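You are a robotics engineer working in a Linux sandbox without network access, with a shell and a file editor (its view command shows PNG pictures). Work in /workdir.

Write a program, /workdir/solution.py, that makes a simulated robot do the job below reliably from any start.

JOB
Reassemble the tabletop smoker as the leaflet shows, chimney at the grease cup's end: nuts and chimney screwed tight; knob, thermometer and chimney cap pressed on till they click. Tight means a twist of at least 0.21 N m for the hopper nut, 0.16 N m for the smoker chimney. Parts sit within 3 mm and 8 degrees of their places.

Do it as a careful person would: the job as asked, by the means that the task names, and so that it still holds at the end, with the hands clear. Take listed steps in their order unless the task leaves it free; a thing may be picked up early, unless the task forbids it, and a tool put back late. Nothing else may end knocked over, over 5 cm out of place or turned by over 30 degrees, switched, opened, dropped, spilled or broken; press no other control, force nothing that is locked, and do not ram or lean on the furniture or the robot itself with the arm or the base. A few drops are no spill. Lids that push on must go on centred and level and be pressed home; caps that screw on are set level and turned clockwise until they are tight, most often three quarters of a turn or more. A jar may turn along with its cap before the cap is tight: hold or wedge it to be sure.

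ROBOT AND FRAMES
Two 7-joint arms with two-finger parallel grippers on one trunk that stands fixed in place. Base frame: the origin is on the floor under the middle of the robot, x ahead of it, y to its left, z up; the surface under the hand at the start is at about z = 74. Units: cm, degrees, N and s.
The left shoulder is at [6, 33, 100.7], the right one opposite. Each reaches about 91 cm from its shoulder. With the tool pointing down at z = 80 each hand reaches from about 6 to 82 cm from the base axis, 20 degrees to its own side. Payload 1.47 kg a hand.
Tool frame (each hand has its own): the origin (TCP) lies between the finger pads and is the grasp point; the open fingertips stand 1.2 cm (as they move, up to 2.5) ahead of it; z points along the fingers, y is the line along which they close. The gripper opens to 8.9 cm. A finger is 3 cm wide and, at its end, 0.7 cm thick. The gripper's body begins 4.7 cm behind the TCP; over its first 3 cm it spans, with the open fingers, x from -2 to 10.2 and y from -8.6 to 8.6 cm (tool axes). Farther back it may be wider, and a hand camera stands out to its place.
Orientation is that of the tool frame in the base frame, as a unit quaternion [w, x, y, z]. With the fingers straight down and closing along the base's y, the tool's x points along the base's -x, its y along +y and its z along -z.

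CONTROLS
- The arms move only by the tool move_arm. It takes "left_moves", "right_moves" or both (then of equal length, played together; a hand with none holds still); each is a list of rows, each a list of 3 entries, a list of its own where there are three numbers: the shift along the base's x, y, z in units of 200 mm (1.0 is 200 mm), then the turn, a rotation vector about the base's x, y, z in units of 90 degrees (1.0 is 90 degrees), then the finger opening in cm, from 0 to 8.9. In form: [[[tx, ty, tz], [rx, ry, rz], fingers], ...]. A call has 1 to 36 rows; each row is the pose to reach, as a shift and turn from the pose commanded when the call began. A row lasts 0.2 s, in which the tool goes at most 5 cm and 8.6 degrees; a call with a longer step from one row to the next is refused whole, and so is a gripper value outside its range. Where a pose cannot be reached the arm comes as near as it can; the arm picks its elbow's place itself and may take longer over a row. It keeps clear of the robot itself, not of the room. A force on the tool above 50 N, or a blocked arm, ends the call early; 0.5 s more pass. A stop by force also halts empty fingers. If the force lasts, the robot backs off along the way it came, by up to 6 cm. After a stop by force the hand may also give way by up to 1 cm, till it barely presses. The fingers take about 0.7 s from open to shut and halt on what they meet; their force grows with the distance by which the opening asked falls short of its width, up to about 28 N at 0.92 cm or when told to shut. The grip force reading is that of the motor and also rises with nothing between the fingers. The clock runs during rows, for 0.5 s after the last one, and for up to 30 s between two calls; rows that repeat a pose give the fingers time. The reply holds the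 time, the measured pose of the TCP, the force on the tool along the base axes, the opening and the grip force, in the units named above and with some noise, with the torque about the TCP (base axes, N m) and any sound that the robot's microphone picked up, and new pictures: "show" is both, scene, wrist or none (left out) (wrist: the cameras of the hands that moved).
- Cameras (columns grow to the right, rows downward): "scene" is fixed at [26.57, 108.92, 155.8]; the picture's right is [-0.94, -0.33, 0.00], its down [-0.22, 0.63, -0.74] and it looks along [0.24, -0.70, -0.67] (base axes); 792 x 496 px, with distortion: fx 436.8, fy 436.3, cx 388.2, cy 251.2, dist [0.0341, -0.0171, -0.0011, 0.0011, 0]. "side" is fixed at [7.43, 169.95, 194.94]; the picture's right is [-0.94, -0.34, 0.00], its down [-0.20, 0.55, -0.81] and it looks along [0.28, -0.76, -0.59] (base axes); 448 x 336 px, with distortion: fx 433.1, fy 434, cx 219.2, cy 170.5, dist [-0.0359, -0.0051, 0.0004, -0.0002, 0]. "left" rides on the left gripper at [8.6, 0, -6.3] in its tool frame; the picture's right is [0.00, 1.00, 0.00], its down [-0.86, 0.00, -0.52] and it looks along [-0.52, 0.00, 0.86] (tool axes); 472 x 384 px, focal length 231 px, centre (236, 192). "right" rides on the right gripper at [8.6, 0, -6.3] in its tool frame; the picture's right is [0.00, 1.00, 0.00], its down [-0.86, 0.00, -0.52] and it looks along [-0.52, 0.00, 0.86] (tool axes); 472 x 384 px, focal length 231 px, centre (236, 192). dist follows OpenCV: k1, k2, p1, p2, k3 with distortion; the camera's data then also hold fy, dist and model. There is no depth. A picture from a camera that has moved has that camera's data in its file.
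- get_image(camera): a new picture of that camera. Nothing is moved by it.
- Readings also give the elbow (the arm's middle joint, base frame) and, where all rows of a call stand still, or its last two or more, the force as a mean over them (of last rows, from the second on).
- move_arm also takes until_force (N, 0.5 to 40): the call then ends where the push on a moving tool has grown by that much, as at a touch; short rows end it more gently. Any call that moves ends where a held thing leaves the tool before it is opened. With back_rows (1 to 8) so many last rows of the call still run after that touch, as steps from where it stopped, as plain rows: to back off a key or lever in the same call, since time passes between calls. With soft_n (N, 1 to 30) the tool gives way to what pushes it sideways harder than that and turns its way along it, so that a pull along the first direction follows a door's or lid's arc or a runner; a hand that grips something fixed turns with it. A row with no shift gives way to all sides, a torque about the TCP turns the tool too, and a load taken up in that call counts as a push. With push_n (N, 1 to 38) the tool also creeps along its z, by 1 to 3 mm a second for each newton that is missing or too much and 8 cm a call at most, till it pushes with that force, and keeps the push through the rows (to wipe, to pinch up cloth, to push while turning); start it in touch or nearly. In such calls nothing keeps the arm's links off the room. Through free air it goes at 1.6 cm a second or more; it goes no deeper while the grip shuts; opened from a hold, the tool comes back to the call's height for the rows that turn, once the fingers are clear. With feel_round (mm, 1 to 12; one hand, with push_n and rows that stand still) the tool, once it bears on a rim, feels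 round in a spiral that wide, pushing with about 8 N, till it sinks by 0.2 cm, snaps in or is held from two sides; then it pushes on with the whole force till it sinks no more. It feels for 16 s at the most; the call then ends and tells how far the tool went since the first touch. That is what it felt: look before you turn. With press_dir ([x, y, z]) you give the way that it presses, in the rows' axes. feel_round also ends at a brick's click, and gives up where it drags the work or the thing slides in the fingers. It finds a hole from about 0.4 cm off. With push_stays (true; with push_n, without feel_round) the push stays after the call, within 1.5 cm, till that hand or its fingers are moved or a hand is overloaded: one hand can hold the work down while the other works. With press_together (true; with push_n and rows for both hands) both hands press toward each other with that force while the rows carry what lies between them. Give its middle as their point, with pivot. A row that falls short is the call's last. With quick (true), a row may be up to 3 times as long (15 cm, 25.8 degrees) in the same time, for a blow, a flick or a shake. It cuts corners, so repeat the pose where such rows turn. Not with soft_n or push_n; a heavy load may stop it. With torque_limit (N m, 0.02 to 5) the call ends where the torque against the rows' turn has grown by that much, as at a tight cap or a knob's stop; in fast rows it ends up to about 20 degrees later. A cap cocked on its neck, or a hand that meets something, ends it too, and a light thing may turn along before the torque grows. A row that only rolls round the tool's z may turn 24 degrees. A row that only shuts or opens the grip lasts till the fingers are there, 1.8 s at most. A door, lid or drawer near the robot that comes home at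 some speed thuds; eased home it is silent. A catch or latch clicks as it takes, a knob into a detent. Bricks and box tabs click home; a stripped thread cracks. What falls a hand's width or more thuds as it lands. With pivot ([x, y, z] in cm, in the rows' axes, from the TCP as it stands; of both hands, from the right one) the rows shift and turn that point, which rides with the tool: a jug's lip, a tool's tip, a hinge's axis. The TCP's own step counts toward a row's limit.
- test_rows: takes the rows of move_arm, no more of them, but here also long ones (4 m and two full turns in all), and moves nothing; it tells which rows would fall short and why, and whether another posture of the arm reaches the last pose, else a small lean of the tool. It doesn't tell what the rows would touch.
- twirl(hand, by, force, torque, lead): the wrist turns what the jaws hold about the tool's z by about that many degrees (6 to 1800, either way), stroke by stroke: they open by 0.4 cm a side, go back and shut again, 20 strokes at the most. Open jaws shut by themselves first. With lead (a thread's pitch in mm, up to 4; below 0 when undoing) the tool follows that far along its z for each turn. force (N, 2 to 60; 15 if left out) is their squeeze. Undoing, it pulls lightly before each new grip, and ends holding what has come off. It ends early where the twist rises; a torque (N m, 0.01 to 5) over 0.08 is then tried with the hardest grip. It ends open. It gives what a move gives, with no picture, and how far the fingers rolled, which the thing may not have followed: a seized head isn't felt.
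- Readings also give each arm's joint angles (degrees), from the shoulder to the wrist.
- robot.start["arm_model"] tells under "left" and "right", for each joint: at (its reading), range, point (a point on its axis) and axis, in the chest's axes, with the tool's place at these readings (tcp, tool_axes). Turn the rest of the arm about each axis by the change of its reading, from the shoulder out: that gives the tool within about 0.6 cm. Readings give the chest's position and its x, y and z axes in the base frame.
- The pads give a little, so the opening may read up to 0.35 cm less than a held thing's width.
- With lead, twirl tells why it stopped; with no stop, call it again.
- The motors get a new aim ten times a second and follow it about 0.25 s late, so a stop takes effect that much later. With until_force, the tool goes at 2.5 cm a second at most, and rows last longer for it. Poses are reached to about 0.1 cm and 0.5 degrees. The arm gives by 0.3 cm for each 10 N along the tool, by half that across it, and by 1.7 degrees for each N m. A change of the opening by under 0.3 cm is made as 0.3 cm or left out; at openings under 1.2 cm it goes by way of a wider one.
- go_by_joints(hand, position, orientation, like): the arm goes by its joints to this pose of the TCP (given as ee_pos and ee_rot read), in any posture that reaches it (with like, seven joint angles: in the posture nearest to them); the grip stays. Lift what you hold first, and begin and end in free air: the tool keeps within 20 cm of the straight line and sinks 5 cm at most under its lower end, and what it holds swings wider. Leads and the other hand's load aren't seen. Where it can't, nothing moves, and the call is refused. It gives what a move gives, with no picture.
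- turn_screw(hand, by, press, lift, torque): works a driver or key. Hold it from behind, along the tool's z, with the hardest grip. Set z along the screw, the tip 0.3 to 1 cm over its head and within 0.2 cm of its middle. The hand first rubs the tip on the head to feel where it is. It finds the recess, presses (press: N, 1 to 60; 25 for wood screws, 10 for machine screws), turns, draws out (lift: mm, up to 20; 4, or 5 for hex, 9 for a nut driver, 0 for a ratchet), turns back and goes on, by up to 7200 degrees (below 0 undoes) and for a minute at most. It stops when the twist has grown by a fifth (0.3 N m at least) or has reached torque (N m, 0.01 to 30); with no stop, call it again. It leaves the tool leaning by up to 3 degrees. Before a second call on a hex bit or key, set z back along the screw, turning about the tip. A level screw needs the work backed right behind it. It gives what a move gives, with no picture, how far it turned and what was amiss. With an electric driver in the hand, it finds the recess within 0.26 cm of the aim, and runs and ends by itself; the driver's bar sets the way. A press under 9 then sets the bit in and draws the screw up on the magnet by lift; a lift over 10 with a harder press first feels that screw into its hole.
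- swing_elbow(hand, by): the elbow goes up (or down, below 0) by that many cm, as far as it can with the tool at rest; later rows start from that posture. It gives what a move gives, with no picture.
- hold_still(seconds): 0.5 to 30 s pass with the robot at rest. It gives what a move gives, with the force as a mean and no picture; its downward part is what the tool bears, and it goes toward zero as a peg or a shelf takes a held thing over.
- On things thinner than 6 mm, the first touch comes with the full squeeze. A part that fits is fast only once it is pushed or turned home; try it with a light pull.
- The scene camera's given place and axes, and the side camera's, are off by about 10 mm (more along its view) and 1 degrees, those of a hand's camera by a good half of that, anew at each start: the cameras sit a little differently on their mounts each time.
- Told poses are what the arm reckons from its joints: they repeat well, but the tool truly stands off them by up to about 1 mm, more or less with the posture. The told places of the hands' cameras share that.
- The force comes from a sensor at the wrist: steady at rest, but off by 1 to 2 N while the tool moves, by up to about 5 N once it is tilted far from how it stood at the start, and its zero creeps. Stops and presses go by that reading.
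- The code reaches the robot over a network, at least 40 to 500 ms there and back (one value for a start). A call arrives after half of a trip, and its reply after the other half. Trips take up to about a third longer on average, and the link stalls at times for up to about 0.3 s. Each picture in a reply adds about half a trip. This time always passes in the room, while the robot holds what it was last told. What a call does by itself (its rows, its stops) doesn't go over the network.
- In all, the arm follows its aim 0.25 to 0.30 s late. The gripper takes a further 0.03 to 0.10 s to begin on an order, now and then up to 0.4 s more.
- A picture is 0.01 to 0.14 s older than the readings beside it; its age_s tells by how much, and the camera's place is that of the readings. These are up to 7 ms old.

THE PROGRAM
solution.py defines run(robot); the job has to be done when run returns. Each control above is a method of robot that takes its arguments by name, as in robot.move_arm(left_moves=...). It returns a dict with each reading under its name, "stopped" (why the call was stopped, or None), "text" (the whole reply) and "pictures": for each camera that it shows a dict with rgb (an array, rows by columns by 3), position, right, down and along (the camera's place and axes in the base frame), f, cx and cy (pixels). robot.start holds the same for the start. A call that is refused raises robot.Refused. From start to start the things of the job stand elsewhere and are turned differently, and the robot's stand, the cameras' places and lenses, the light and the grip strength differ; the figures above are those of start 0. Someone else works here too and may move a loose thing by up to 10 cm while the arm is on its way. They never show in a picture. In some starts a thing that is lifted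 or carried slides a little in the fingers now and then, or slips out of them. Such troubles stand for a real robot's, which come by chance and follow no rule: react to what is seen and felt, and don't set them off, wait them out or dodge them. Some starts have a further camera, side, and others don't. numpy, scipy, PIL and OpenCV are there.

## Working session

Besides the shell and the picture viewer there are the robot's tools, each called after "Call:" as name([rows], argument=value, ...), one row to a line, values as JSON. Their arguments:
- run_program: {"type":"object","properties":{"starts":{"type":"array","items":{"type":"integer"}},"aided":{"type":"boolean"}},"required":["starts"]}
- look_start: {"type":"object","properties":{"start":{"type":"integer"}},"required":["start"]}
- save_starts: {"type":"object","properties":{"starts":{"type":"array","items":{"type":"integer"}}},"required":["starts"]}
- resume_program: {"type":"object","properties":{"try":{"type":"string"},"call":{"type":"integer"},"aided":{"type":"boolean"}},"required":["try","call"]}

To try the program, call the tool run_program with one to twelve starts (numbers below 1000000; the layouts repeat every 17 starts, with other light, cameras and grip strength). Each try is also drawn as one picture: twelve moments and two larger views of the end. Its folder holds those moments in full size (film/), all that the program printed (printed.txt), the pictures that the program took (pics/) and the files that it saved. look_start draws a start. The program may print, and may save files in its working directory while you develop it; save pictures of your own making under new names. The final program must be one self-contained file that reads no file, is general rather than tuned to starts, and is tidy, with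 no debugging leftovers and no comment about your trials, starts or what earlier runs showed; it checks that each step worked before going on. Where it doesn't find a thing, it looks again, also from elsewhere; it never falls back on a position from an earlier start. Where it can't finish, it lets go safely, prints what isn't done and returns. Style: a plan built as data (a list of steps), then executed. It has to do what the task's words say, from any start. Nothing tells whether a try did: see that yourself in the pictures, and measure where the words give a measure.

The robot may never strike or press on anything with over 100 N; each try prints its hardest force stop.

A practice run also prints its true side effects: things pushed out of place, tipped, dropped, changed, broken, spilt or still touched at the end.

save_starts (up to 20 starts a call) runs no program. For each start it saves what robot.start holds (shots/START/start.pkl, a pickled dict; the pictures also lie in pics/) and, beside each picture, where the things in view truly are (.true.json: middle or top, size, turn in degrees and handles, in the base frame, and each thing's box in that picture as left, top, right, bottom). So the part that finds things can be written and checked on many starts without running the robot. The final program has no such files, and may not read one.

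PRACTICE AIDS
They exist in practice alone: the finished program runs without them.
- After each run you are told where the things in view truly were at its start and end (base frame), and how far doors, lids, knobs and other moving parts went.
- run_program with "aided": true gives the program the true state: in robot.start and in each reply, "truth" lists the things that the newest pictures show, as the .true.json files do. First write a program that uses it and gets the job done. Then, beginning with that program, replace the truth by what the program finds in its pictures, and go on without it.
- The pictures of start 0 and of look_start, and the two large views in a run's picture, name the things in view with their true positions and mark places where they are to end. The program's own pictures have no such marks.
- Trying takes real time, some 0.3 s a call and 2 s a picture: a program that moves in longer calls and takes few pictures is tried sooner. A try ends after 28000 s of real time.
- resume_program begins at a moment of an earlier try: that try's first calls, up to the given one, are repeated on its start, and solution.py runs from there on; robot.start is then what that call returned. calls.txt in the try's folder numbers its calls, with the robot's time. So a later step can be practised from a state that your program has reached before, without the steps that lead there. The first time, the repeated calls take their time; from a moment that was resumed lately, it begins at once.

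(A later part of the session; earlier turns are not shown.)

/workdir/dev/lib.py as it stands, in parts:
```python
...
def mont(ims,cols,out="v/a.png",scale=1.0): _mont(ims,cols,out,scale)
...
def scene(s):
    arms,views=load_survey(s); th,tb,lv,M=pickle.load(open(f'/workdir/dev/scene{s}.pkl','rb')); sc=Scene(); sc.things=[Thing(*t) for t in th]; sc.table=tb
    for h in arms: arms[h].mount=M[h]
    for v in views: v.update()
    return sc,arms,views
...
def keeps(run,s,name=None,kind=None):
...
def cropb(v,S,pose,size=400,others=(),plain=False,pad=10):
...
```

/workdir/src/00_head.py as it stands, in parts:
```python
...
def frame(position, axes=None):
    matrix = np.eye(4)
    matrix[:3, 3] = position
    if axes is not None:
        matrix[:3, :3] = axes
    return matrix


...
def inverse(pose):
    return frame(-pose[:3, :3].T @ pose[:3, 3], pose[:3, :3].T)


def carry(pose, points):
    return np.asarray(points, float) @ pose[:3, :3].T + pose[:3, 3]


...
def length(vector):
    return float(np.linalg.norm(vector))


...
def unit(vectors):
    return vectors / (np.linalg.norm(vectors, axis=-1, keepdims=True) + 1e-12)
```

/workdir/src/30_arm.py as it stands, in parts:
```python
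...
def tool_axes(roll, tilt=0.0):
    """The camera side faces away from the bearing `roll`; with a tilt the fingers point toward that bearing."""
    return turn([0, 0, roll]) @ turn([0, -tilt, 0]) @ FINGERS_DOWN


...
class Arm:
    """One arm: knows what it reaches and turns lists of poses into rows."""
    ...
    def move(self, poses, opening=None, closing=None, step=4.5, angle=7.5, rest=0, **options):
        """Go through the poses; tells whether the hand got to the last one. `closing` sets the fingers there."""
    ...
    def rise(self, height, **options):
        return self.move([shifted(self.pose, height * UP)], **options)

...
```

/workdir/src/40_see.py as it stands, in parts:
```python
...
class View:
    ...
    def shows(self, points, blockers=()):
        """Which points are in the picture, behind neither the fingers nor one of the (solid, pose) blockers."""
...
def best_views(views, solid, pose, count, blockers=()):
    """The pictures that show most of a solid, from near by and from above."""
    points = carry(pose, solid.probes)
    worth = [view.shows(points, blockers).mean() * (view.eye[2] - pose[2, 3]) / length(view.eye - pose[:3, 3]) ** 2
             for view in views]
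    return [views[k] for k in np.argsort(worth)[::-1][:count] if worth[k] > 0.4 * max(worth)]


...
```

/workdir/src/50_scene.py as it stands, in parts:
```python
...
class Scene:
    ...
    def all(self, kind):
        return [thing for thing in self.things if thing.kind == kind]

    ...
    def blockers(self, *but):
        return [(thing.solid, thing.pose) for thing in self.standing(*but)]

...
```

```bash
cd /workdir && grep '^#' runs/014_start45/log.txt | cut -c1-190 | head -230 | tail -150
```

```text
# SEAT nut short 1.61 [-0.6 -0.3 -0.3]
# TOUCH [0.17 0.  ] 1.71
# TOUCH [0.09 0.15] 1.72
# TOUCH [-0.08  0.15] 1.72
# SEARCH nut touch_about short 0.02 [-0.13 -0.01]
# SCREW nut right span 170 tilt 0 high 0.02
# STROKE 0 True 170 [ 1.3 -0.2  2.6] 0.03 z 0.02 [0. 0.]
# STROKE 1 True 170 [3.5 2.5 0.7] 0.01 z 0.00 [ 0.01 -0.  ]
# STROKE 2 True 170 [ 0.1 -0.3  3.1] 0.02 z 0.00 [0.03 0.02]
# STROKE 3 True 170 [0.3 0.1 0.1] 0.01 z 0.00 [0.03 0.01]
# STROKE 4 True 170 [ 1.1 -0.5  2.7] 0.03 z 0.00 [0.04 0.02]
# STROKE 5 True 171 [ 0.2  0.2 -0.1] 0.01 z 0.00 [0.04 0.01]
# STROKE 6 True 171 [ 1.5 -1.4  2.9] 0.03 z 0.00 [0.04 0.01]
# STROKE 7 True 170 [-0.   0.5 -0.2] 0.01 z 0.00 [0.05 0.  ]
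# STROKE 8 True 170 [ 0.8 -0.2  2.4] 0.03 z 0.00 [0.05 0.01]
# STROKE 9 True 170 [-0.1  0.2 -0. ] 0.02 z 0.00 [0.06 0.01]
# STROKE 10 True 170 [-0.  -0.3  0.1] 0.01 z 0.00 [0.06 0.01]
# STROKE 11 True 170 [0.1 0.3 0.4] 0.01 z 0.00 [0.06 0.01]
# STROKE 12 True 170 [ 0.4 -0.6  2.5] 0.00 z 0.00 [0.06 0.01]
# STROKE 13 True 170 [-0.   0.5 -0.1] 0.02 z 0.00 [0.06 0.  ]
# STROKE 14 True 170 [0.8 0.  2.2] 0.00 z 0.00 [0.06 0.01]
# STROKE 15 True 170 [-0.1  0.   1. ] 0.01 z 0.00 [0.07 0.01]
# STROKE 16 True 170 [ 0.2 -0.1  0.1] 0.02 z 0.00 [0.06 0.01]
# STROKE 17 True 170 [-0.   0.1 -0. ] 0.03 z 0.00 [0.07 0.01]
# STROKE 18 True 170 [-0.1  0.3 -0.2] 0.02 z 0.00 [0.07 0.01]
# STROKE 19 True 170 [-0.4 -0.4  2.3] 0.03 z 0.00 [0.06 0.01]
# STROKE 20 True 171 [-0.1  0.  -0.4] 0.01 z 0.00 [0.06 0.01]
# STROKE 21 True 170 [0.5 0.4 5.4] 0.03 z 0.00 [0.06 0.01]
# STROKE 22 True 170 [-0.  -0.2 -0.5] 0.01 z 0.00 [0.06 0.01]
# STROKE 23 True 171 [ 0.1 -0.2  2.6] 0.03 z 0.00 [0.06 0.01]
# STROKE 24 True 171 [0.8 0.6 2.5] 0.02 z 0.00 [0.06 0.01]
# TROUBLE the nut does not get tight
# SCREW nut right span 170 tilt 0 high 0.00
# STROKE 0 True 171 [ 0.1 -0.4 -0.3] 0.01 z 0.00 [0. 0.]
# STROKE 1 True 170 [ 0.1 -0.4  2.4] 0.00 z 0.00 [ 0. -0.]
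# STROKE 2 True 170 [-0.2 -1.  -0.2] 0.00 z 0.00 [ 0. -0.]
# STROKE 3 True 170 [ 0.3 -0.   2.4] 0.01 z 0.00 [ 0.   -0.01]
# STROKE 4 True 170 [-0.5  0.2 -0.3] -0.02 z 0.00 [ 0.   -0.01]
# STROKE 5 True 170 [-0.1 -0.2  0.1] -0.01 z 0.00 [ 0.   -0.01]
# STROKE 6 True 171 [-1.  -0.2  2.4] -0.01 z 0.00 [-0.   -0.01]
# STROKE 7 True 170 [-0.2  0.  -0. ] 0.01 z 0.00 [-0.01 -0.01]
# STROKE 8 True 170 [-0.3 -0.2  2.6] 0.00 z 0.00 [-0.01 -0.01]
# STROKE 9 True 170 [-0.5 -0.6 -0.2] 0.00 z 0.00 [-0.01 -0.02]
# STROKE 10 True 170 [-1.2  0.   2.2] 0.00 z 0.00 [-0.01 -0.02]
# STROKE 11 True 170 [ 0.1 -0.  -0.1] 0.00 z 0.00 [-0.02 -0.02]
# STROKE 12 True 170 [-0.6 -0.   3. ] 0.01 z 0.00 [-0.02 -0.02]
# STROKE 13 True 170 [-0.1 -0.4 -0.1] 0.00 z 0.00 [-0.02 -0.02]
# STROKE 14 True 170 [ 0.  -0.4  2.6] 0.02 z 0.00 [-0.02 -0.02]
# STROKE 15 True 170 [ 1.3 -1.   0.1] 0.00 z 0.00 [-0.02 -0.03]
# STROKE 16 True 171 [ 0.1 -1.   2.3] -0.01 z 0.00 [-0.02 -0.03]
# STROKE 17 True 170 [-0.4  0.2 -0.7] 0.00 z 0.00 [-0.01 -0.04]
# STROKE 18 True 170 [ 0.9 -1.2  3.1] 0.02 z 0.00 [-0.02 -0.04]
# STROKE 19 True 171 [ 0.2 -0.4 -0.6] 0.00 z 0.00 [-0.01 -0.05]
# STROKE 20 True 171 [-0.6 -0.6  2.6] 0.02 z 0.00 [-0.01 -0.05]
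# STROKE 21 True 171 [-0.7  0.4 -0.4] 0.00 z 0.00 [-0.01 -0.05]
# STROKE 22 True 170 [-0.6 -0.2  2.4] 0.01 z 0.00 [-0.02 -0.05]
# STROKE 23 True 170 [0.3 0.  2. ] -0.01 z 0.00 [-0.02 -0.05]
# STROKE 24 True 170 [ 0.  -0.2 -0.2] 0.00 z 0.00 [-0.02 -0.05]
# TROUBLE the nut does not get tight
# SCREW nut right span 170 tilt 0 high 0.00
# STROKE 0 True 170 [ 0.2 -0.5  3. ] 0.02 z 0.00 [0. 0.]
# STROKE 1 True 171 [1.4 1.  2.5] 0.02 z 0.00 [ 0. -0.]
# STROKE 2 True 171 [-1.6  2.4  0.1] 0.02 z 0.00 [0.01 0.  ]
# STROKE 3 True 171 [0.4 0.8 2.9] 0.03 z 0.00 [0.   0.02]
# STROKE 4 True 170 [ 0.2  0.4 -0. ] 0.01 z 0.00 [0.   0.03]
# STROKE 5 True 170 [ 0.4 -0.8  4.4] 0.01 z 0.00 [0.   0.03]
# STROKE 6 True 170 [ 1.3 -1.   2.3] 0.00 z 0.00 [0.01 0.02]
# STROKE 7 True 171 [ 0.  -0.1  3. ] 0.01 z 0.00 [0.02 0.02]
# STROKE 8 True 171 [-0.1 -0.1  0.1] 0.00 z 0.00 [0.02 0.02]
# STROKE 9 True 170 [-0.5  0.2  2.9] 0.01 z 0.00 [0.02 0.02]
# STROKE 10 True 171 [ 0.4 -0.5  0.7] 0.00 z 0.00 [0.01 0.02]
# STROKE 11 True 171 [-1.2  1.5  2.8] 0.00 z 0.00 [0.02 0.01]
# STROKE 12 True 171 [-0.2 -0.1  2.4] 0.02 z 0.00 [0.01 0.02]
# STROKE 13 True 171 [ 0.8 -0.8  2.7] 0.02 z 0.00 [0.01 0.02]
# STROKE 14 True 170 [ 0.2  0.  -0. ] -0.01 z 0.00 [0.01 0.02]
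# STROKE 15 True 169 [0.2 0.2 2.7] 0.01 z 0.00 [0.01 0.02]
# STROKE 16 True 170 [0.2 0.4 0.5] 0.00 z 0.00 [0.02 0.02]
# STROKE 17 True 170 [ 0.4 -0.6  3.1] 0.02 z 0.00 [0.02 0.02]
# STROKE 18 True 170 [-0.1  0.1 -0. ] 0.00 z 0.00 [0.02 0.02]
# STROKE 19 True 170 [ 0.2  0.  -0.3] 0.00 z 0.00 [0.02 0.02]
# STROKE 20 True 170 [ 1.  -0.6  2.7] 0.02 z 0.00 [0.02 0.02]
# STROKE 21 True 171 [-0.2 -0.5  2.2] 0.01 z 0.00 [0.03 0.02]
# STROKE 22 True 170 [ 0.2  0.  -0.1] 0.01 z 0.00 [0.03 0.01]
# STROKE 23 True 170 [ 0.2 -0.1 -0.1] 0.00 z 0.00 [0.03 0.01]
# STROKE 24 True 171 [-0.5  1.4  2.7] 0.02 z 0.00 [0.03 0.01]
# TROUBLE the nut does not get tight
# GAVEUP nut the nut does not get tight
# take nut right tilt 0 cost 0.1
# REFINE nut score 0.81 moved [ 0.03  0.04 -0.01] at [ 37.76 -30.03  74.67]
# gap 2.84 of 2.90 force [ 0.05 -0.05 -0.77]
# SLIDE nut [ 0.02  0.03 -0.06 -0.    0.    0.  ] [ 0.01  0.02 -0.03 -0.    0.    0.  ]
# HOST smoker edges 0.60 [-0.05  0.02 -0.  ] tilt 0
# SEAT nut short 0.67 [ 0.4 -0.1 -0.9]
# SCREW nut right span 170 tilt 0 high 0.67
# STROKE 0 True 170 [2.7 1.4 1.4] 0.03 z 0.67 [0. 0.]
# STROKE 1 True 170 [ 2.8  2.  -0.3] 0.04 z 0.61 [0.02 0.01]
# STROKE 2 True 171 [-1.7  1.7  2.5] 0.04 z 0.55 [0.04 0.02]
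# STROKE 3 True 170 [-1.2 -0.3 -0.1] 0.02 z 0.49 [0.03 0.04]
# STROKE 4 True 170 [-1.8 -1.8  3.1] 0.04 z 0.43 [0.02 0.03]
# STROKE 5 True 170 [ 1.  -2.  -0.2] 0.03 z 0.37 [0.01 0.02]
# STROKE 6 True 171 [3.1 0.8 1.3] 0.04 z 0.31 [0.01 0.01]
# STROKE 7 True 171 [ 3.4  1.  -0. ] 0.03 z 0.25 [0.04 0.01]
# STROKE 8 True 170 [-0.2  0.2  2.7] 0.03 z 0.19 [0.06 0.02]
# STROKE 9 True 171 [-2.2 -1.8 -0.1] 0.05 z 0.13 [0.06 0.02]
# STROKE 10 True 170 [-3.4 -1.8  2.3] 0.04 z 0.07 [0.04 0.01]
# STROKE 11 True 170 [-2.7 -1.8  0.2] 0.01 z 0.02 [ 0.02 -0.  ]
# STROKE 12 False 135 [ 0.9  0.5 -0.3] -0.14 z 0.00 [ 0.   -0.02]
# CREEP 0.21
# CREEP 0.30
# take guard right tilt 0 cost 0.2
# REFINE guard score 0.64 moved [ 0.12  0.06 -0.01] at [ 61.08 -54.46  75.16]
# gap 0.40 of 0.39 force [0.1  0.   0.43]
# SLIDE guard [-0.01  0.04 -0.04 -0.    0.06  0.  ] [-0.03  0.01 -0.07  0.    0.22 -0.  ]
# HOST hopper edges 0.65 [-0.06  0.07  0.01] tilt 0
# SEAT guard short 0.02 [-0.3  0.  -0.4]
# REFINE guard score 0.58 moved [ 0.02 -0.02 -0.04] at [ 59.98 -10.59  88.66]
# CHECK guard [ 0.03 -0.06 -0.02] [ 0.1  0.6 -0.1]
# take cover right tilt 0 cost 0.1
# REFINE cover score 0.79 moved [ 0.04 -0.   -0.  ] at [ 46.96 -50.55  75.65]
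# gap 2.35 of 2.33 force [-0.06 -0.02 -0.49]
# SLIDE cover [-0.02  0.    0.01 -0.   -0.29 -0.  ] [ 0.    0.02  0.02 -0.    0.09 -0.  ]
# HOST hopper edges 0.73 [ 0.02 -0.04  0.  ] tilt 0
# SEAT cover short -0.15 [-0.4 -0.6  0.9]
# REFINE cover score 0.77 moved [-0.   -0.06  0.05] at [ 60.03 -10.62  91.57]
# CHECK cover [ 0.06 -0.05 -0.1 ] [-0.1  0.2  0.4]
# take cup left tilt 8 cost 2.3
# REFINE cup score 0.56 moved [0.03 0.02 0.04] at [39.79  7.23 76.39]
# gap 4.40 of 4.35 force [-1.06 -0.4   0.85]
# SLIDE cup [-0.06  0.02  0.21 -0.    0.    0.  ] [-0.01 -0.01  0.18 -0.    0.    0.  ]
# HOST smoker edges 0.47 [-0.12  0.    0.02] tilt 8
# SEAT cup short -0.19 [-1.4 -0.1  1.2]
# REFINE cup score 0.67 moved [-0.13 -0.1   0.32] at [59.87 25.72 79.29]
# CHECK cup [-0.12 -0.13  0.13] [-1.  1. -0.]
# take pot left tilt 0 cost 1.2
# REFINE pot score 0.46 moved [0.   0.03 0.03] at [39.26 25.91 75.8 ]
# gap 5.61 of 5.58 force [-0.72 -1.25  0.76]
# SLIDE pot [ 0.04  0.02  0.02 -0.   -0.    0.  ] [ 0.07 -0.    0.01  0.    0.    0.  ]
# HOST smoker edges 0.60 [-0.02  0.02  0.02] tilt 0
# SEAT pot short 0.07 [-1.  -0.6  0.5]
# REFINE pot score 0.60 moved [-0.07  0.02 -0.04] at [59.96  9.03 78.83]
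# CHECK pot [-0.    0.05  0.03] [1.6 0.4 0. ]
# take plate left tilt 0 cost 4.2
# REFINE plate score 0.63 moved [-0.    0.07 -0.01] at [37.73 16.6  75.91]
# gap 0.99 of 1.00 force [-0.65 -0.57  0.57]
# SLIDE plate [ 0.08  0.05 -0.07 -0.   -0.    0.  ] [ 0.04  0.05 -0.02  0.    0.   -0.  ]
# HOST pot edges 0.82 [ 0.03 -0.13  0.01] tilt 0
# SEAT plate short -0.08 [-0.7 -0.9  0.9]
# REFINE plate score 0.51 moved [-0.06 -0.12  0.07] at [59.89  8.78 79.35]
# CHECK plate [-0.09 -0.19 -0.01] [-0.6  0.4 -0. ]
# take baffle left tilt 0 cost 0.6
```

```bash
cd /workdir && cat dev/x1.py | head -60; cat dev/e1.py; cat build.sh; grep -n "take knob" -B3 runs/014_start45/log.txt | cut -c1-250 | head; python -m dev.top 11 13 0 4
```

```text
def orbit(pose, axis, angle):
    return at(*axis, yaw=angle) @ at(*-np.array(axis)) @ pose
def tq(arm,axis):
    r=(arm.pose[:3,3]-axis)/100
    return arm.torque[2]+np.cross(r,arm.force)[2]
def strokes(arm,axis,base,lo,hi,n,rate,lim,lead=.125):
    z=0
    for i in range(n):
        a0=wrap(roll_of(arm.pose)-roll_of(base))
        mid=arm.roll-a0
        now=arm.roll-arm.roll_for(base)
        arm.move([shifted(orbit(base,axis,a),z*UP) for a in np.linspace(now,hi,2+int(abs(hi-now)/20))[1:]],3.6,angle=22,quick=True)
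        arm.move([shifted(orbit(base,axis,hi),z*UP)],0)
        arm.stay(2)
        LOG.note('gripped',arm.gap,arm.force,arm.torque,arm.pose[:3,3].round(2))
        A=np.arange(hi-rate,lo-.1,-rate)
        ok=arm.move([shifted(orbit(base,axis,a),(z-(hi-a)/360*lead)*UP) for a in A],angle=rate+1,torque_limit=lim)
        z-=(hi-(arm.roll-arm.roll_for(base)))/360*lead
        LOG.note('stroke',i,ok,'roll %.0f'%(arm.roll-arm.roll_for(base)),arm.force,arm.torque,'tq %.2f'%tq(arm,axis),'z %.2f'%arm.pose[2,3],arm.reply['stopped'])
        if not ok:
            for k in range(12):
                arm.move([orbit(arm.pose,axis,-2.0)],rest=2)
                LOG.note('   creep','roll %.1f'%(arm.roll-arm.roll_for(base)),arm.force,arm.torque,'tq %.2f'%tq(arm,axis),arm.gap)
                if abs(tq(arm,axis))>.45: break
            arm.stay(3,opening=3.6)
            return
        arm.stay(2,opening=3.6)
def run(robot):
    arm=Arm(robot,'right') if 'arm_model' in robot.start else None
    if arm is None:
        robot.start['arm_model']={'right':{'point':[[6,-33,0]]}}; arm=Arm(robot,'right')
    axis=np.array([45.8,-.52,0]); base=frame([45.8,-.52,91.42],tool_axes(arm.middle_roll(arm.pose)))
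    strokes(arm,axis,base,-120,120,8,8,.15)
    arm.rise(10,opening=5)
    axis=np.array([64.2,-.52,0]); r=arm.middle_roll(at(64.2,-.5,91))
    g=[t for t in pinch(2.92,.3,1.45,(0,)).tools][4]
    base=at(64.2,-.52,88.8,r)@g
    LOG.note('lean',lean_of(base),arm.strain(base))
    arm.move([shifted(base,8*UP)],4.2); LOG.note('aside',arm.elbow_aside(),arm.joints)
    arm.read(robot.swing_elbow(hand='right',by=20)); LOG.note('aside',arm.elbow_aside(),arm.joints)
    arm.move([shifted(base,3*UP)]); arm.move([base],step=.4,until_force=6)
    strokes(arm,axis,base,-50,50,14,7,.15)
    arm.rise(12,opening=5)
    top=frame([47.7,-9.3,82.9+fingertip(0)],tool_axes(arm.middle_roll(at(47.7,-9.3,85))+90))
    arm.move([shifted(top,15*UP)],0); arm.move([shifted(top,1*UP)],rest=2,show='wrist')
    for f in (10,20,30,38):
        arm.move([shifted(top,-1.8*UP)],step=.1,until_force=f); LOG.note('press',f,arm.pose[2,3]-top[2,3],arm.force,arm.clicked)
        arm.move([shifted(top,.5*UP)])
    arm.rise(18)
    for az in (0,):
        J=arm.joints.copy(); J[0]=bearing(arm.wrist(arm.pose)-arm.shoulder); J[2]=J[4]=0
        LOG.note(arm.joints,J)
        arm.read(robot.go_by_joints(hand='right',position=arm.reply['right_ee_pos'],orientation=arm.reply['right_ee_rot'],like=J.tolist())); LOG.note(arm.joints)
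    arm.move([frame([32,-58,104],tool_axes(160))],8.9,step=7,angle=15,quick=True); LOG.note('aside',arm.elbow_aside(),arm.joints)
    arm.read(robot.swing_elbow(hand='right',by=20)); LOG.note('aside',arm.elbow_aside(),arm.joints)
    J=arm.joints.copy(); J[0]=bearing(arm.wrist(arm.pose)-arm.shoulder); J[2]=J[4]=0
    arm.read(robot.go_by_joints(hand='right',position=arm.reply['right_ee_pos'],orientation=arm.reply['right_ee_rot'],like=J.tolist())); LOG.note(arm.joints)
def run(robot):
    arms={s:Arm(robot,s) for s in('left','right')}
    def camera_at(x,y,z,roll,pitch):
        return frame([x,y,z],tool_axes(roll,pitch-CAMERA_PITCH)@CAMERA[:3,:3])@inverse(CAMERA)
    L,R=arms['left'],arms['right']
    Q=dict(step=7,angle=15,quick=True)
    L.move([frame([38,50,110],tool_axes(100))],**Q)
    for x,y,z,roll,pitch in [(40,-50,107,250,5),(42,-26,107,200,20),(42,-2,107,270,5),(60,2,109,215,-8),(60,-14,107,130,-5),(68,-28,107,180,-12),(66,-50,107,170,-12)]:
        print(R.move([camera_at(x,y,z,roll,pitch)],rest=3,show='wrist',**Q),R.joints)
    R.move([frame([38,-50,110],tool_axes(220))],**Q)
    for x,y,z,roll,pitch in [(40,62,107,130,5),(42,38,107,160,20),(42,14,107,90,5),(60,6,109,145,-8),(60,22,107,230,-5),(68,32,107,180,-12),(66,58,107,200,-12)]:
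        print(L.move([camera_at(x,y,z,roll,pitch)],rest=3,show='wrist',**Q),L.joints)
cat src/[0-8]*.py dev/log.py > solution.py
64-# DOWN thermometer short 0.01 tilt 30 [46. 31.]
65-54 [261] move_arm {'left_moves': 2} time_s: 125.0 | ee_pos: [45.71, 31.01, 79.47] | wrist_force: [-0.8, 1.5, 0.7] | mean force: [-0.76, 1.56, 0.65] | wrist_torque: [-0.2, -0.07, -0.11] | opening: 4.8 | gripper_force: 0.0 | joint angles: [-84.9, -2
66-55 [263] move_arm {'left_moves': 4} time_s: 126.5 | ee_pos: [45.73, 30.99, 81.99] | wrist_force: [-0.9, 1.1, 0.2] | wrist_torque: [-0.15, -0.1, -0.09] | opening: 4.8 | gripper_force: 0.1 | joint angles: [-75.4, -14.8, 94.1, 151.8, 106.5, 3.6, -83.
67:# take knob right tilt 8 cost 3.2
11 [('hood', [83.0, 50.0, 80.0]), ('leaflet', [95.0, 1.0, 89.0]), ('fan', [32.0, 4.0, 77.0]), ('cap', [58.0, 64.0, 75.0]), ('thermometer', [78.0, 5.0, 76.0]), ('chimney', [39.0, 51.0, 76.0]), ('pot', [39.0, 26.0, 76.0])]
13 [('hood', [78.0, 57.0, 80.0]), ('leaflet', [84.0, 11.0, 89.0]), ('fan', [23.0, 21.0, 77.0]), ('cap', [30.0, 69.0, 75.0]), ('thermometer', [65.0, 19.0, 76.0]), ('pot', [23.0, 39.0, 76.0]), ('chimney', [23.0, 70.0, 76.0])]
0 [('hood', [88.0, 59.0, 80.0]), ('leaflet', [95.0, 15.0, 89.0]), ('cap', [44.0, 33.0, 75.0]), ('fan', [35.0, 32.0, 77.0]), ('thermometer', [78.0, 12.0, 76.0]), ('chimney', [35.0, 69.0, 76.0]), ('pot', [35.0, 40.0, 76.0])]
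4 [('hood', [81.0, 49.0, 80.0]), ('leaflet', [88.0, 10.0, 89.0]), ('cap', [62.0, 51.0, 75.0]), ('fan', [36.0, 2.0, 77.0]), ('pot', [32.0, 22.0, 76.0]), ('chimney', [31.0, 61.0, 76.0]), ('thermometer', [73.0, 7.0, 76.0])]
```

View /workdir/v/a.png

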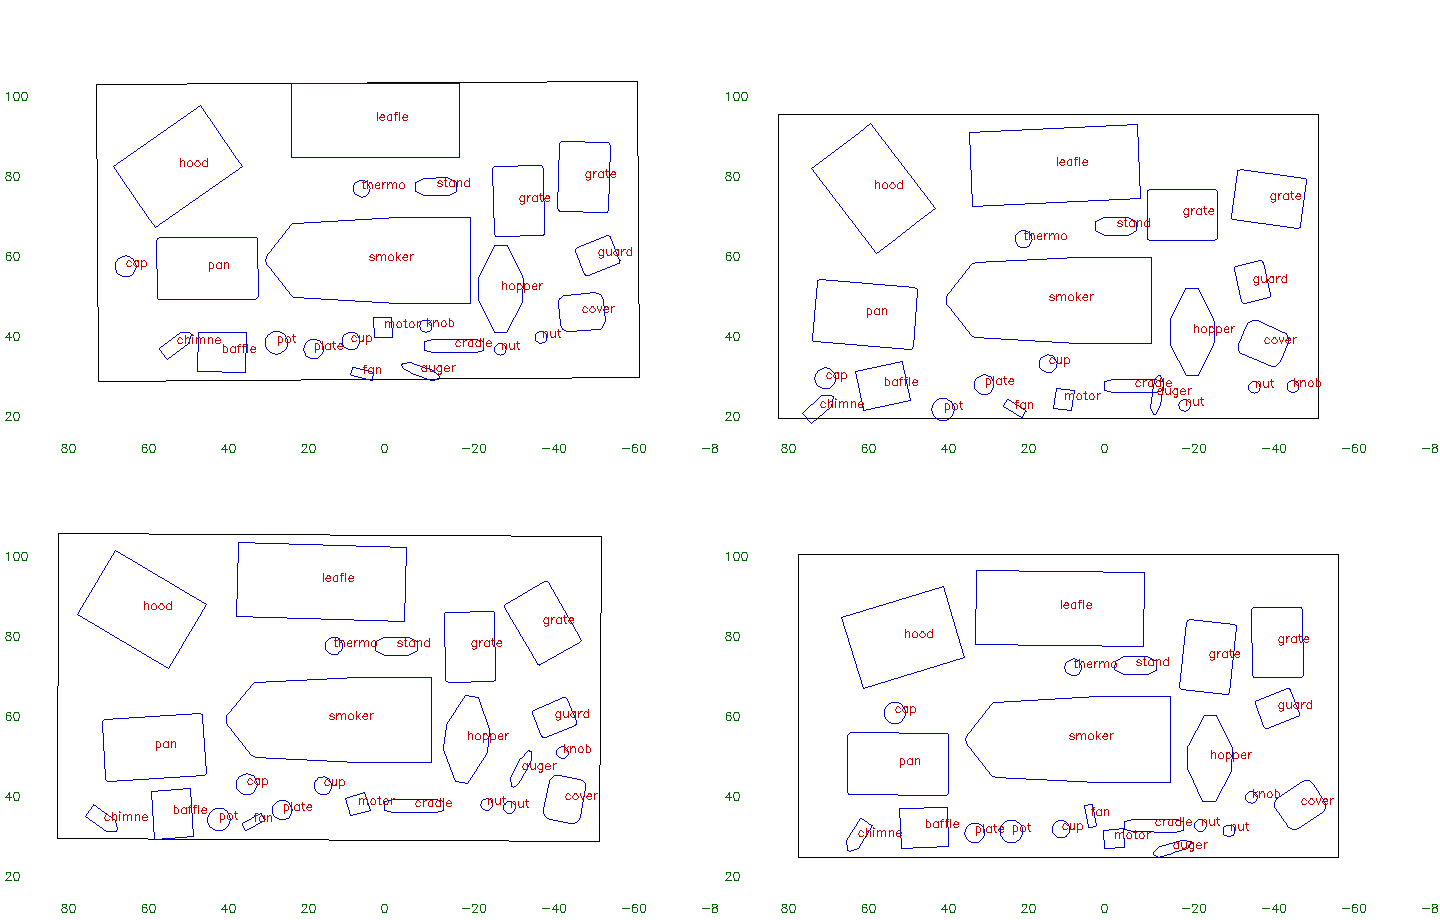

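```bash
cd /workdir && cat > dev/x2.py <<'E'

def run(robot):
    L,arm=Arm(robot,'left'),Arm(robot,'right')
    L.move([frame([32,58,104],tool_axes(200))],step=7,angle=15,quick=True)
    stud=np.array([50.8,-.52,90.2])
    def probe(roll,x,y):
        R=tool_axes(roll); p=stud-R@[x,y,0]
        top=frame([p[0],p[1],88.5],R)
        arm.move([frame([*arm.pose[:2,3],max(arm.pose[2,3],88.5)],arm.pose[:3,:3]),top],0,step=3,rest=1)
        arm.move([frame([p[0],p[1],78],R)],step=.45,until_force=4)
        l=carry(inverse(arm.pose),stud)
        print(roll,l.round(2),'stop' if arm.reply['stopped'] or arm.pose[2,3]>78.3 else '',arm.force,arm.torque)
    arm.move([frame([43,-.5,100],tool_axes(270))],0)
    for y in (6,7.5):
        for x in (-4,-2,0,2,4,6,8):
            probe(270,x,-y if (tool_axes(270)@[0,-y,0])[0]>0 else y)
    arm.rise(10); arm.move([frame([44,-.5,96],tool_axes(359))],0)
    for x in (-4.5,-5.5,-6.2,-7,-8):
        for y in (0,1.5,3,4.5,-2.5):
            probe(359,x,y)
    arm.rise(15)
E
cat src/00_head.py src/30_arm.py dev/x2.py > solution.py
```

```text
(no output)
```

Call:
run_program(starts=[0])

```text
start 0: the program ran to its end; ended at 298 s after 84 calls; force stops 0; side effects: none; picture: runs/015_start0/film.png
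truly, at the start (base frame, cm): pellet auger middle [47.4, -35.0, 75.2], turned 153.0 degrees; auger motor middle [38.9, 5.6, 76.3], turned -162.0 degrees; draft fan middle [34.5, 31.6, 76.8], turned -61.0 degrees; small pellet hopper middle [55.1, -21.6, 78.5], turned -97.0 degrees; hopper guard middle [60.6, -43.6, 75.2], turned 112.0 degrees; hopper cover middle [40.2, -46.1, 75.5], turned 168.0 degrees; fire pot middle [35.1, 40.3, 75.8], turned -143.0 degrees; burn plate middle [37.4, 24.5, 76.0], turned -95.0 degrees; heat baffle middle [36.5, 51.9, 77.1], turned -176.0 degrees; small drip pan middle [53.0, 56.6, 74.9], turned -86.0 degrees; half grate middle [78.4, -22.4, 75.2], turned -89.0 degrees; half grate middle [84.3, -40.6, 75.2], turned -60.0 degrees; grease cup middle [43.5, 14.3, 76.4], turned 67.0 degrees; smoker hood middle [87.6, 59.6, 79.5], turned 59.0 degrees; control knob middle [51.9, -45.6, 74.9], turned 175.0 degrees; hopper nut middle [38.8, -26.6, 74.7], turned -100.0 degrees
truly, at the end (base frame, cm): pellet auger middle [47.4, -35.0, 75.2], turned 153.0 degrees; auger motor middle [45.6, 5.0, 76.3], turned -178.0 degrees; draft fan middle [34.5, 31.6, 76.8], turned -61.0 degrees; small pellet hopper middle [55.1, -21.6, 78.5], turned -97.0 degrees; hopper guard middle [60.6, -43.6, 75.2], turned 112.0 degrees; hopper cover middle [40.2, -46.1, 75.5], turned 168.0 degrees; fire pot middle [35.1, 40.3, 75.8], turned -143.0 degrees; burn plate middle [37.4, 24.5, 76.0], turned -95.0 degrees; heat baffle middle [36.5, 51.9, 77.1], turned -176.0 degrees; small drip pan middle [53.0, 56.6, 74.9], turned -86.0 degrees; half grate middle [78.4, -22.4, 75.2], turned -89.0 degrees; half grate middle [84.3, -40.6, 75.2], turned -60.0 degrees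; grease cup middle [43.5, 14.3, 76.4], turned 67.0 degrees; smoker hood middle [87.6, 59.6, 79.5], turned 59.0 degrees; control knob middle [51.9, -45.6, 74.9], turned 175.0 degrees; hopper nut middle [38.8, -26.6, 74.7], turned -100.0 degrees
270 [-3.98  6.03 -9.2 ] stop [-0.1 -0.3  0.7] [ 0.   -0.02  0.  ]
270 [-1.99  5.9  -9.22] stop [0.3 0.  0.2] [0.03 0.   0.  ]
270 [ -0.04   6.03 -12.18]  [ 0.1  0.1 -0.1] [-0.01  0.03  0.  ]
270 [  1.86   5.96 -12.19]  [ 0.   0.  -0.3] [0.01 0.01 0.  ]
270 [  4.02   5.95 -12.22]  [0.4 0.  0. ] [-0.01  0.06  0.01]
270 [  5.98   5.99 -12.23]  [ 0.1  0.3 -0.1] [-0.03  0.03  0.01]
270 [  7.85   6.05 -12.27]  [ 0.3  0.1 -0.1] [0.   0.05 0.  ]
270 [-3.94  7.51 -9.4 ] stop [-0.2 -0.1  0.2] [0.   0.01 0.01]
270 [ -1.92   7.46 -11.96] stop [0.2 0.2 0.1] [-0.01  0.02  0.  ]
270 [ -0.05   7.52 -12.2 ]  [ 0.2  0.  -0.1] [0.01 0.03 0.  ]
270 [  2.06   7.48 -12.16]  [0.3 0.3 0. ] [-0.04  0.04  0.  ]
270 [  4.04   7.46 -12.23]  [ 0.1  0.4 -0.3] [-0.04  0.02  0.  ]
270 [  6.06   7.46 -12.14]  [ 0.   0.4 -0.1] [-0.05  0.01  0.01]
270 [  8.01   7.53 -12.25]  [ 0.2  0.2 -0.1] [-0.03  0.03  0.  ]
359 [-4.47 -0.06 -8.18] stop [-0.5 -0.2  0.9] [ 0.01 -0.07 -0.02]
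359 [-4.52  1.46 -8.18] stop [ 0.2 -0.2  1.2] [ 0.03 -0.02 -0.02]
359 [ -4.48   2.93 -12.25]  [ 0.2  0.3 -0.1] [-0.02  0.04  0.  ]
359 [ -4.51   4.5  -12.17]  [-0.1  0.4 -0.3] [-0.04  0.    0.  ]
359 [-4.47 -2.48 -9.96] stop [0.  0.  0.7] [0.01 0.01 0.  ]
359 [-5.5  -0.07 -8.2 ] stop [-0.3 -0.1  0.6] [-0.01 -0.05 -0.02]
359 [-5.46  1.52 -8.18] stop [-0.2 -0.2  0.3] [ 0.02 -0.04  0.  ]
359 [ -5.43   2.89 -12.3 ]  [ 0.3  0.1 -0.1] [ 0.    0.05 -0.01]
359 [ -5.41   4.49 -12.21]  [ 0.8  0.2 -0.2] [-0.03  0.11  0.  ]
359 [-5.42 -2.56 -9.93] stop [ 0.  -0.1  0.3] [-0.02  0.02 -0.01]
359 [ -6.22  -0.05 -12.28]  [ 0.2  0.2 -0.1] [-0.03  0.03 -0.01]
359 [ -6.14   1.42 -10.38] stop [0. 0. 1.] [ 0.   -0.03 -0.01]
359 [ -6.14   2.98 -12.19]  [ 0.4  0.1 -0.1] [0.   0.06 0.  ]
359 [ -6.24   4.46 -12.12]  [ 0.2  0.1 -0.2] [0.   0.04 0.  ]
359 [-6.23 -2.51 -9.96] stop [ 0.2 -0.4  0.4] [ 0.03  0.06 -0.01]
359 [ -6.99   0.06 -12.2 ]  [ 0.3 -0.2 -0.2] [0.05 0.05 0.  ]
359 [ -6.97   1.45 -12.24]  [ 0.7  0.  -0.3] [ 0.    0.11 -0.02]
359 [ -7.09   3.01 -12.21]  [ 0.2 -0.3 -0.1] [0.06 0.05 0.  ]
359 [ -6.88   4.57 -12.3 ]  [ 0.5 -0.3  0.1] [0.05 0.09 0.  ]
359 [ -6.96  -2.49 -10.18] stop [ 0.7 -0.1 -0.2] [ 0.04  0.12 -0.02]
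359 [ -8.05  -0.02 -12.21]  [ 0.4 -0.2 -0.3] [0.04 0.06 0.  ]
359 [ -8.01   1.51 -12.23]  [ 0.6  0.1 -0.3] [0.   0.11 0.  ]
359 [ -8.03   3.   -12.2 ]  [ 0.8 -0.2 -0.3] [0.05 0.14 0.01]
359 [ -8.     4.42 -12.26]  [ 0.7 -0.1 -0.2] [0.04 0.11 0.  ]
359 [ -8.04  -2.49 -11.98] stop [ 1.3 -0.4  0.2] [0.08 0.14 0.  ]
```

```bash
cd /workdir && for s in 34 36 37 39 40 41 42 45 46 47 49 50; do echo "$s takes $(grep -c '^# gap' runs/014_start$s/log.txt): $(grep -h 'slipped\|GAVEUP' runs/014_start$s/log.txt | cut -c3-60 | tr '\n' ';')"; done; grep -h "leaves\|left the\|stopped" runs/014_start45/log.txt | sed 's/.*gripper_force//' | sed 's/joint angles[^|]*|//' | sed 's/[0-9.-]\+/N/g' | sort | uniq -c | sort -rn | head -12 | cut -c1-260
```

```text
34 takes 10: GAVEUP fan the fan lies askew;
36 takes 6: GAVEUP thermometer the fingers met something on their way ;GAVEUP auger no arm can bring the auger to its place;
37 takes 6: GAVEUP thermometer the fingers met something on their way ;TROUBLE the auger slipped out of the fingers;GAVEUP auger the fingers met something on their way down t;
39 takes 10: 
40 takes 5: GAVEUP auger no arm can bring the auger to its place;
41 takes 8: GAVEUP fan the fan lies askew;GAVEUP auger no arm can bring the auger to its place;
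42 takes 7: GAVEUP thermometer the fingers met something on their way ;GAVEUP fan no arm can bring the fan to its place;
45 takes 26: TROUBLE the nut slipped out of the fingers;GAVEUP nut the nut does not get tight;TROUBLE the pan slipped out of the fingers;GAVEUP pan no arm can bring the pan to its place;
46 takes 6: GAVEUP fan no arm can bring the fan to its place;
47 takes 12: TROUBLE the knob slipped out of the fingers;GAVEUP auger the fingers did not close on the auger;
49 takes 6: TROUBLE the fan slipped out of the fingers;GAVEUP fan no arm can bring the fan to its place;
50 takes 10: 
     75 : N |  stopped in row N (left hand): the force on the tool changed by as much as was asked; the commanded pose now lies on the row's line, as far along as the tool got
     35 : N |  stopped in row N (right hand): the force on the tool changed by as much as was asked; the commanded pose now lies on the row's line, as far along as the tool got
      1 : N |  stopped in row N (right hand): the torque grew by the amount asked; the commanded pose is now the measured one
      1 : N |  stopped in row N (right hand): the held thing left the tool; the commanded pose is now the measured one
      1 : N |  stopped in row N (left hand): the held thing left the tool; the commanded pose is now the measured one
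      1 : N |  heard: snap | stopped in row N (right hand): the force on the tool changed by as much as was asked; the commanded pose now lies on the row's line, as far along as the tool got
      1 : N |  heard: snap | stopped in row N (left hand): the force on the tool changed by as much as was asked; the commanded pose now lies on the row's line, as far along as the tool got
```

```bash
cd /workdir && cat > dev/t.py <<'E'
from dev.lib import *
ims=[]
for s,kind in ((47,'fan'),):
    for K in keeps('014',s,'relocate,take',kind)[-3:]:
        for v in best_views(K.views,K.thing.solid,K.thing.pose,2): ims.append(cropb(v,K.thing.solid,K.thing.pose,380,plain=True,pad=25))
for s in (34,45):
    for K in keeps('014',s,'take,check','fan'):
        for v in K.views: ims.append(cropb(v,K.thing.solid,K.thing.pose,380,plain=True,pad=12))
mont(ims[:16],4)
E
python -m dev.t
```

```text
(no output)
```

View /workdir/v/a.png

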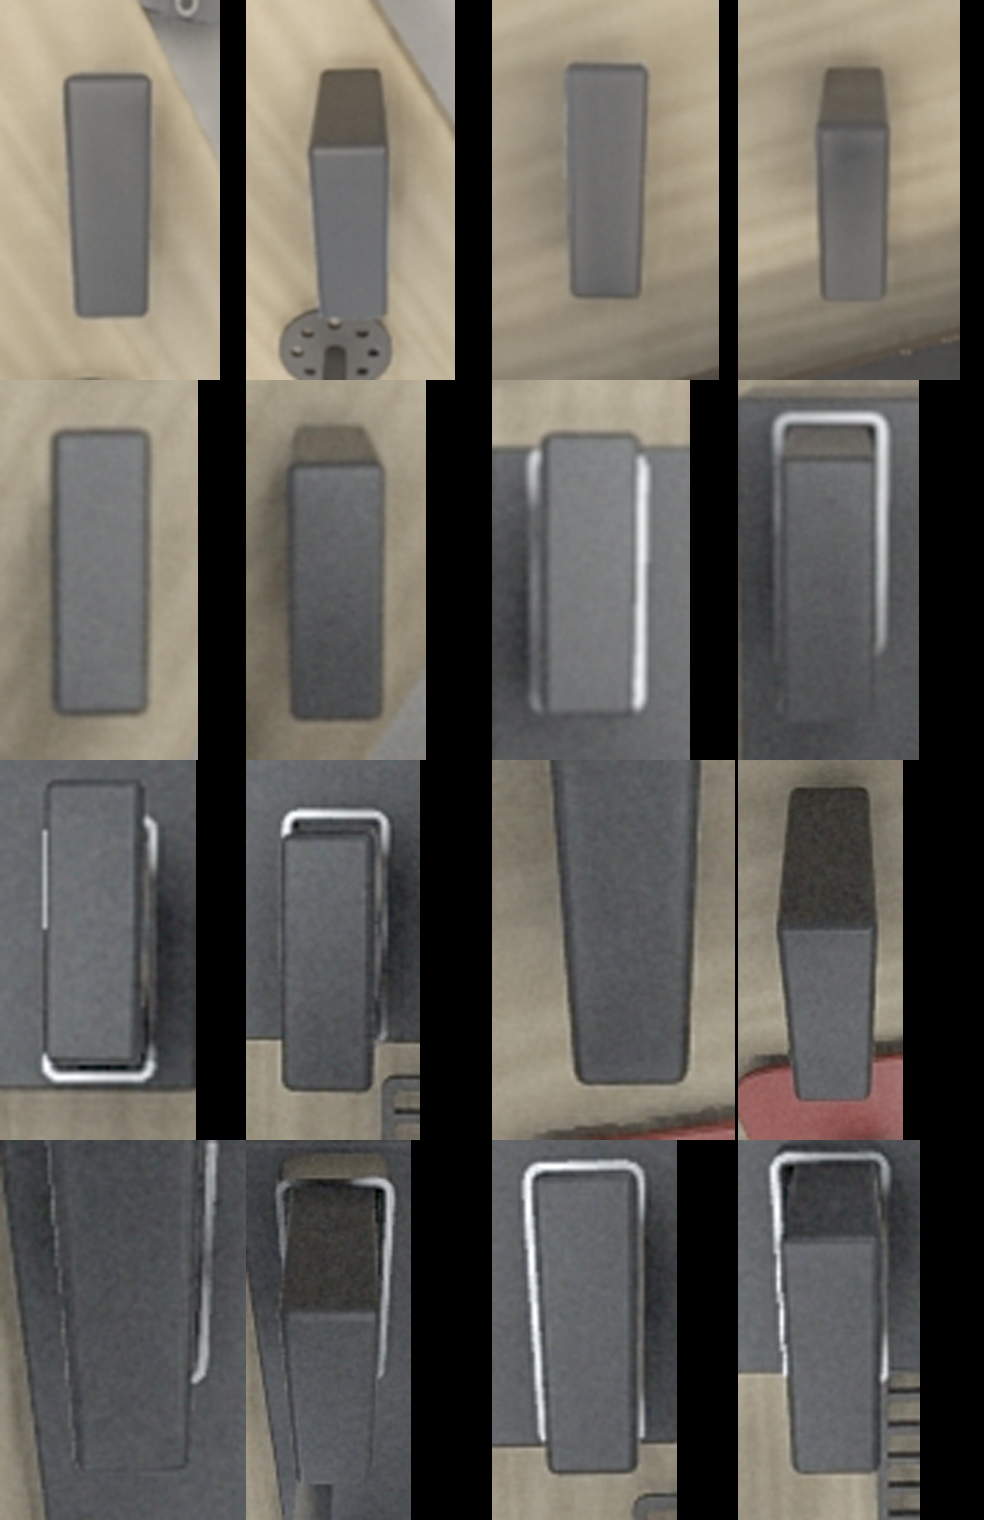

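```bash
cd /workdir && cat > dev/t.py <<'E'
from dev.lib import *
ims=[]
Ks=keeps('014',49,'relocate,take','fan')
for K in Ks[2:4]:
    print(K.name,K.thing.middle)
    for v in best_views(K.views,K.thing.solid,K.thing.pose,2): ims.append(cropb(v,K.thing.solid,K.thing.pose,380,plain=True,pad=25))
for s in (34,45,39,50):
    K=keeps('014',s,'survey')[0]; th=K.scene.all('fan')[0]
    for k in (1,-1):
        n=th.pose[:3,1]*k
        v=max(K.views,key=lambda v:v.shows(carry(th.pose,th.solid.probes),K.scene.blockers(th)).mean()*(n@unit(v.eye-th.middle))/length(v.eye-th.middle))
        ims.append(cropb(v,th.solid,th.pose,380,plain=True,pad=8))
mont(ims[:16],4)
E
python -m dev.t
```

```text
(no output)
```

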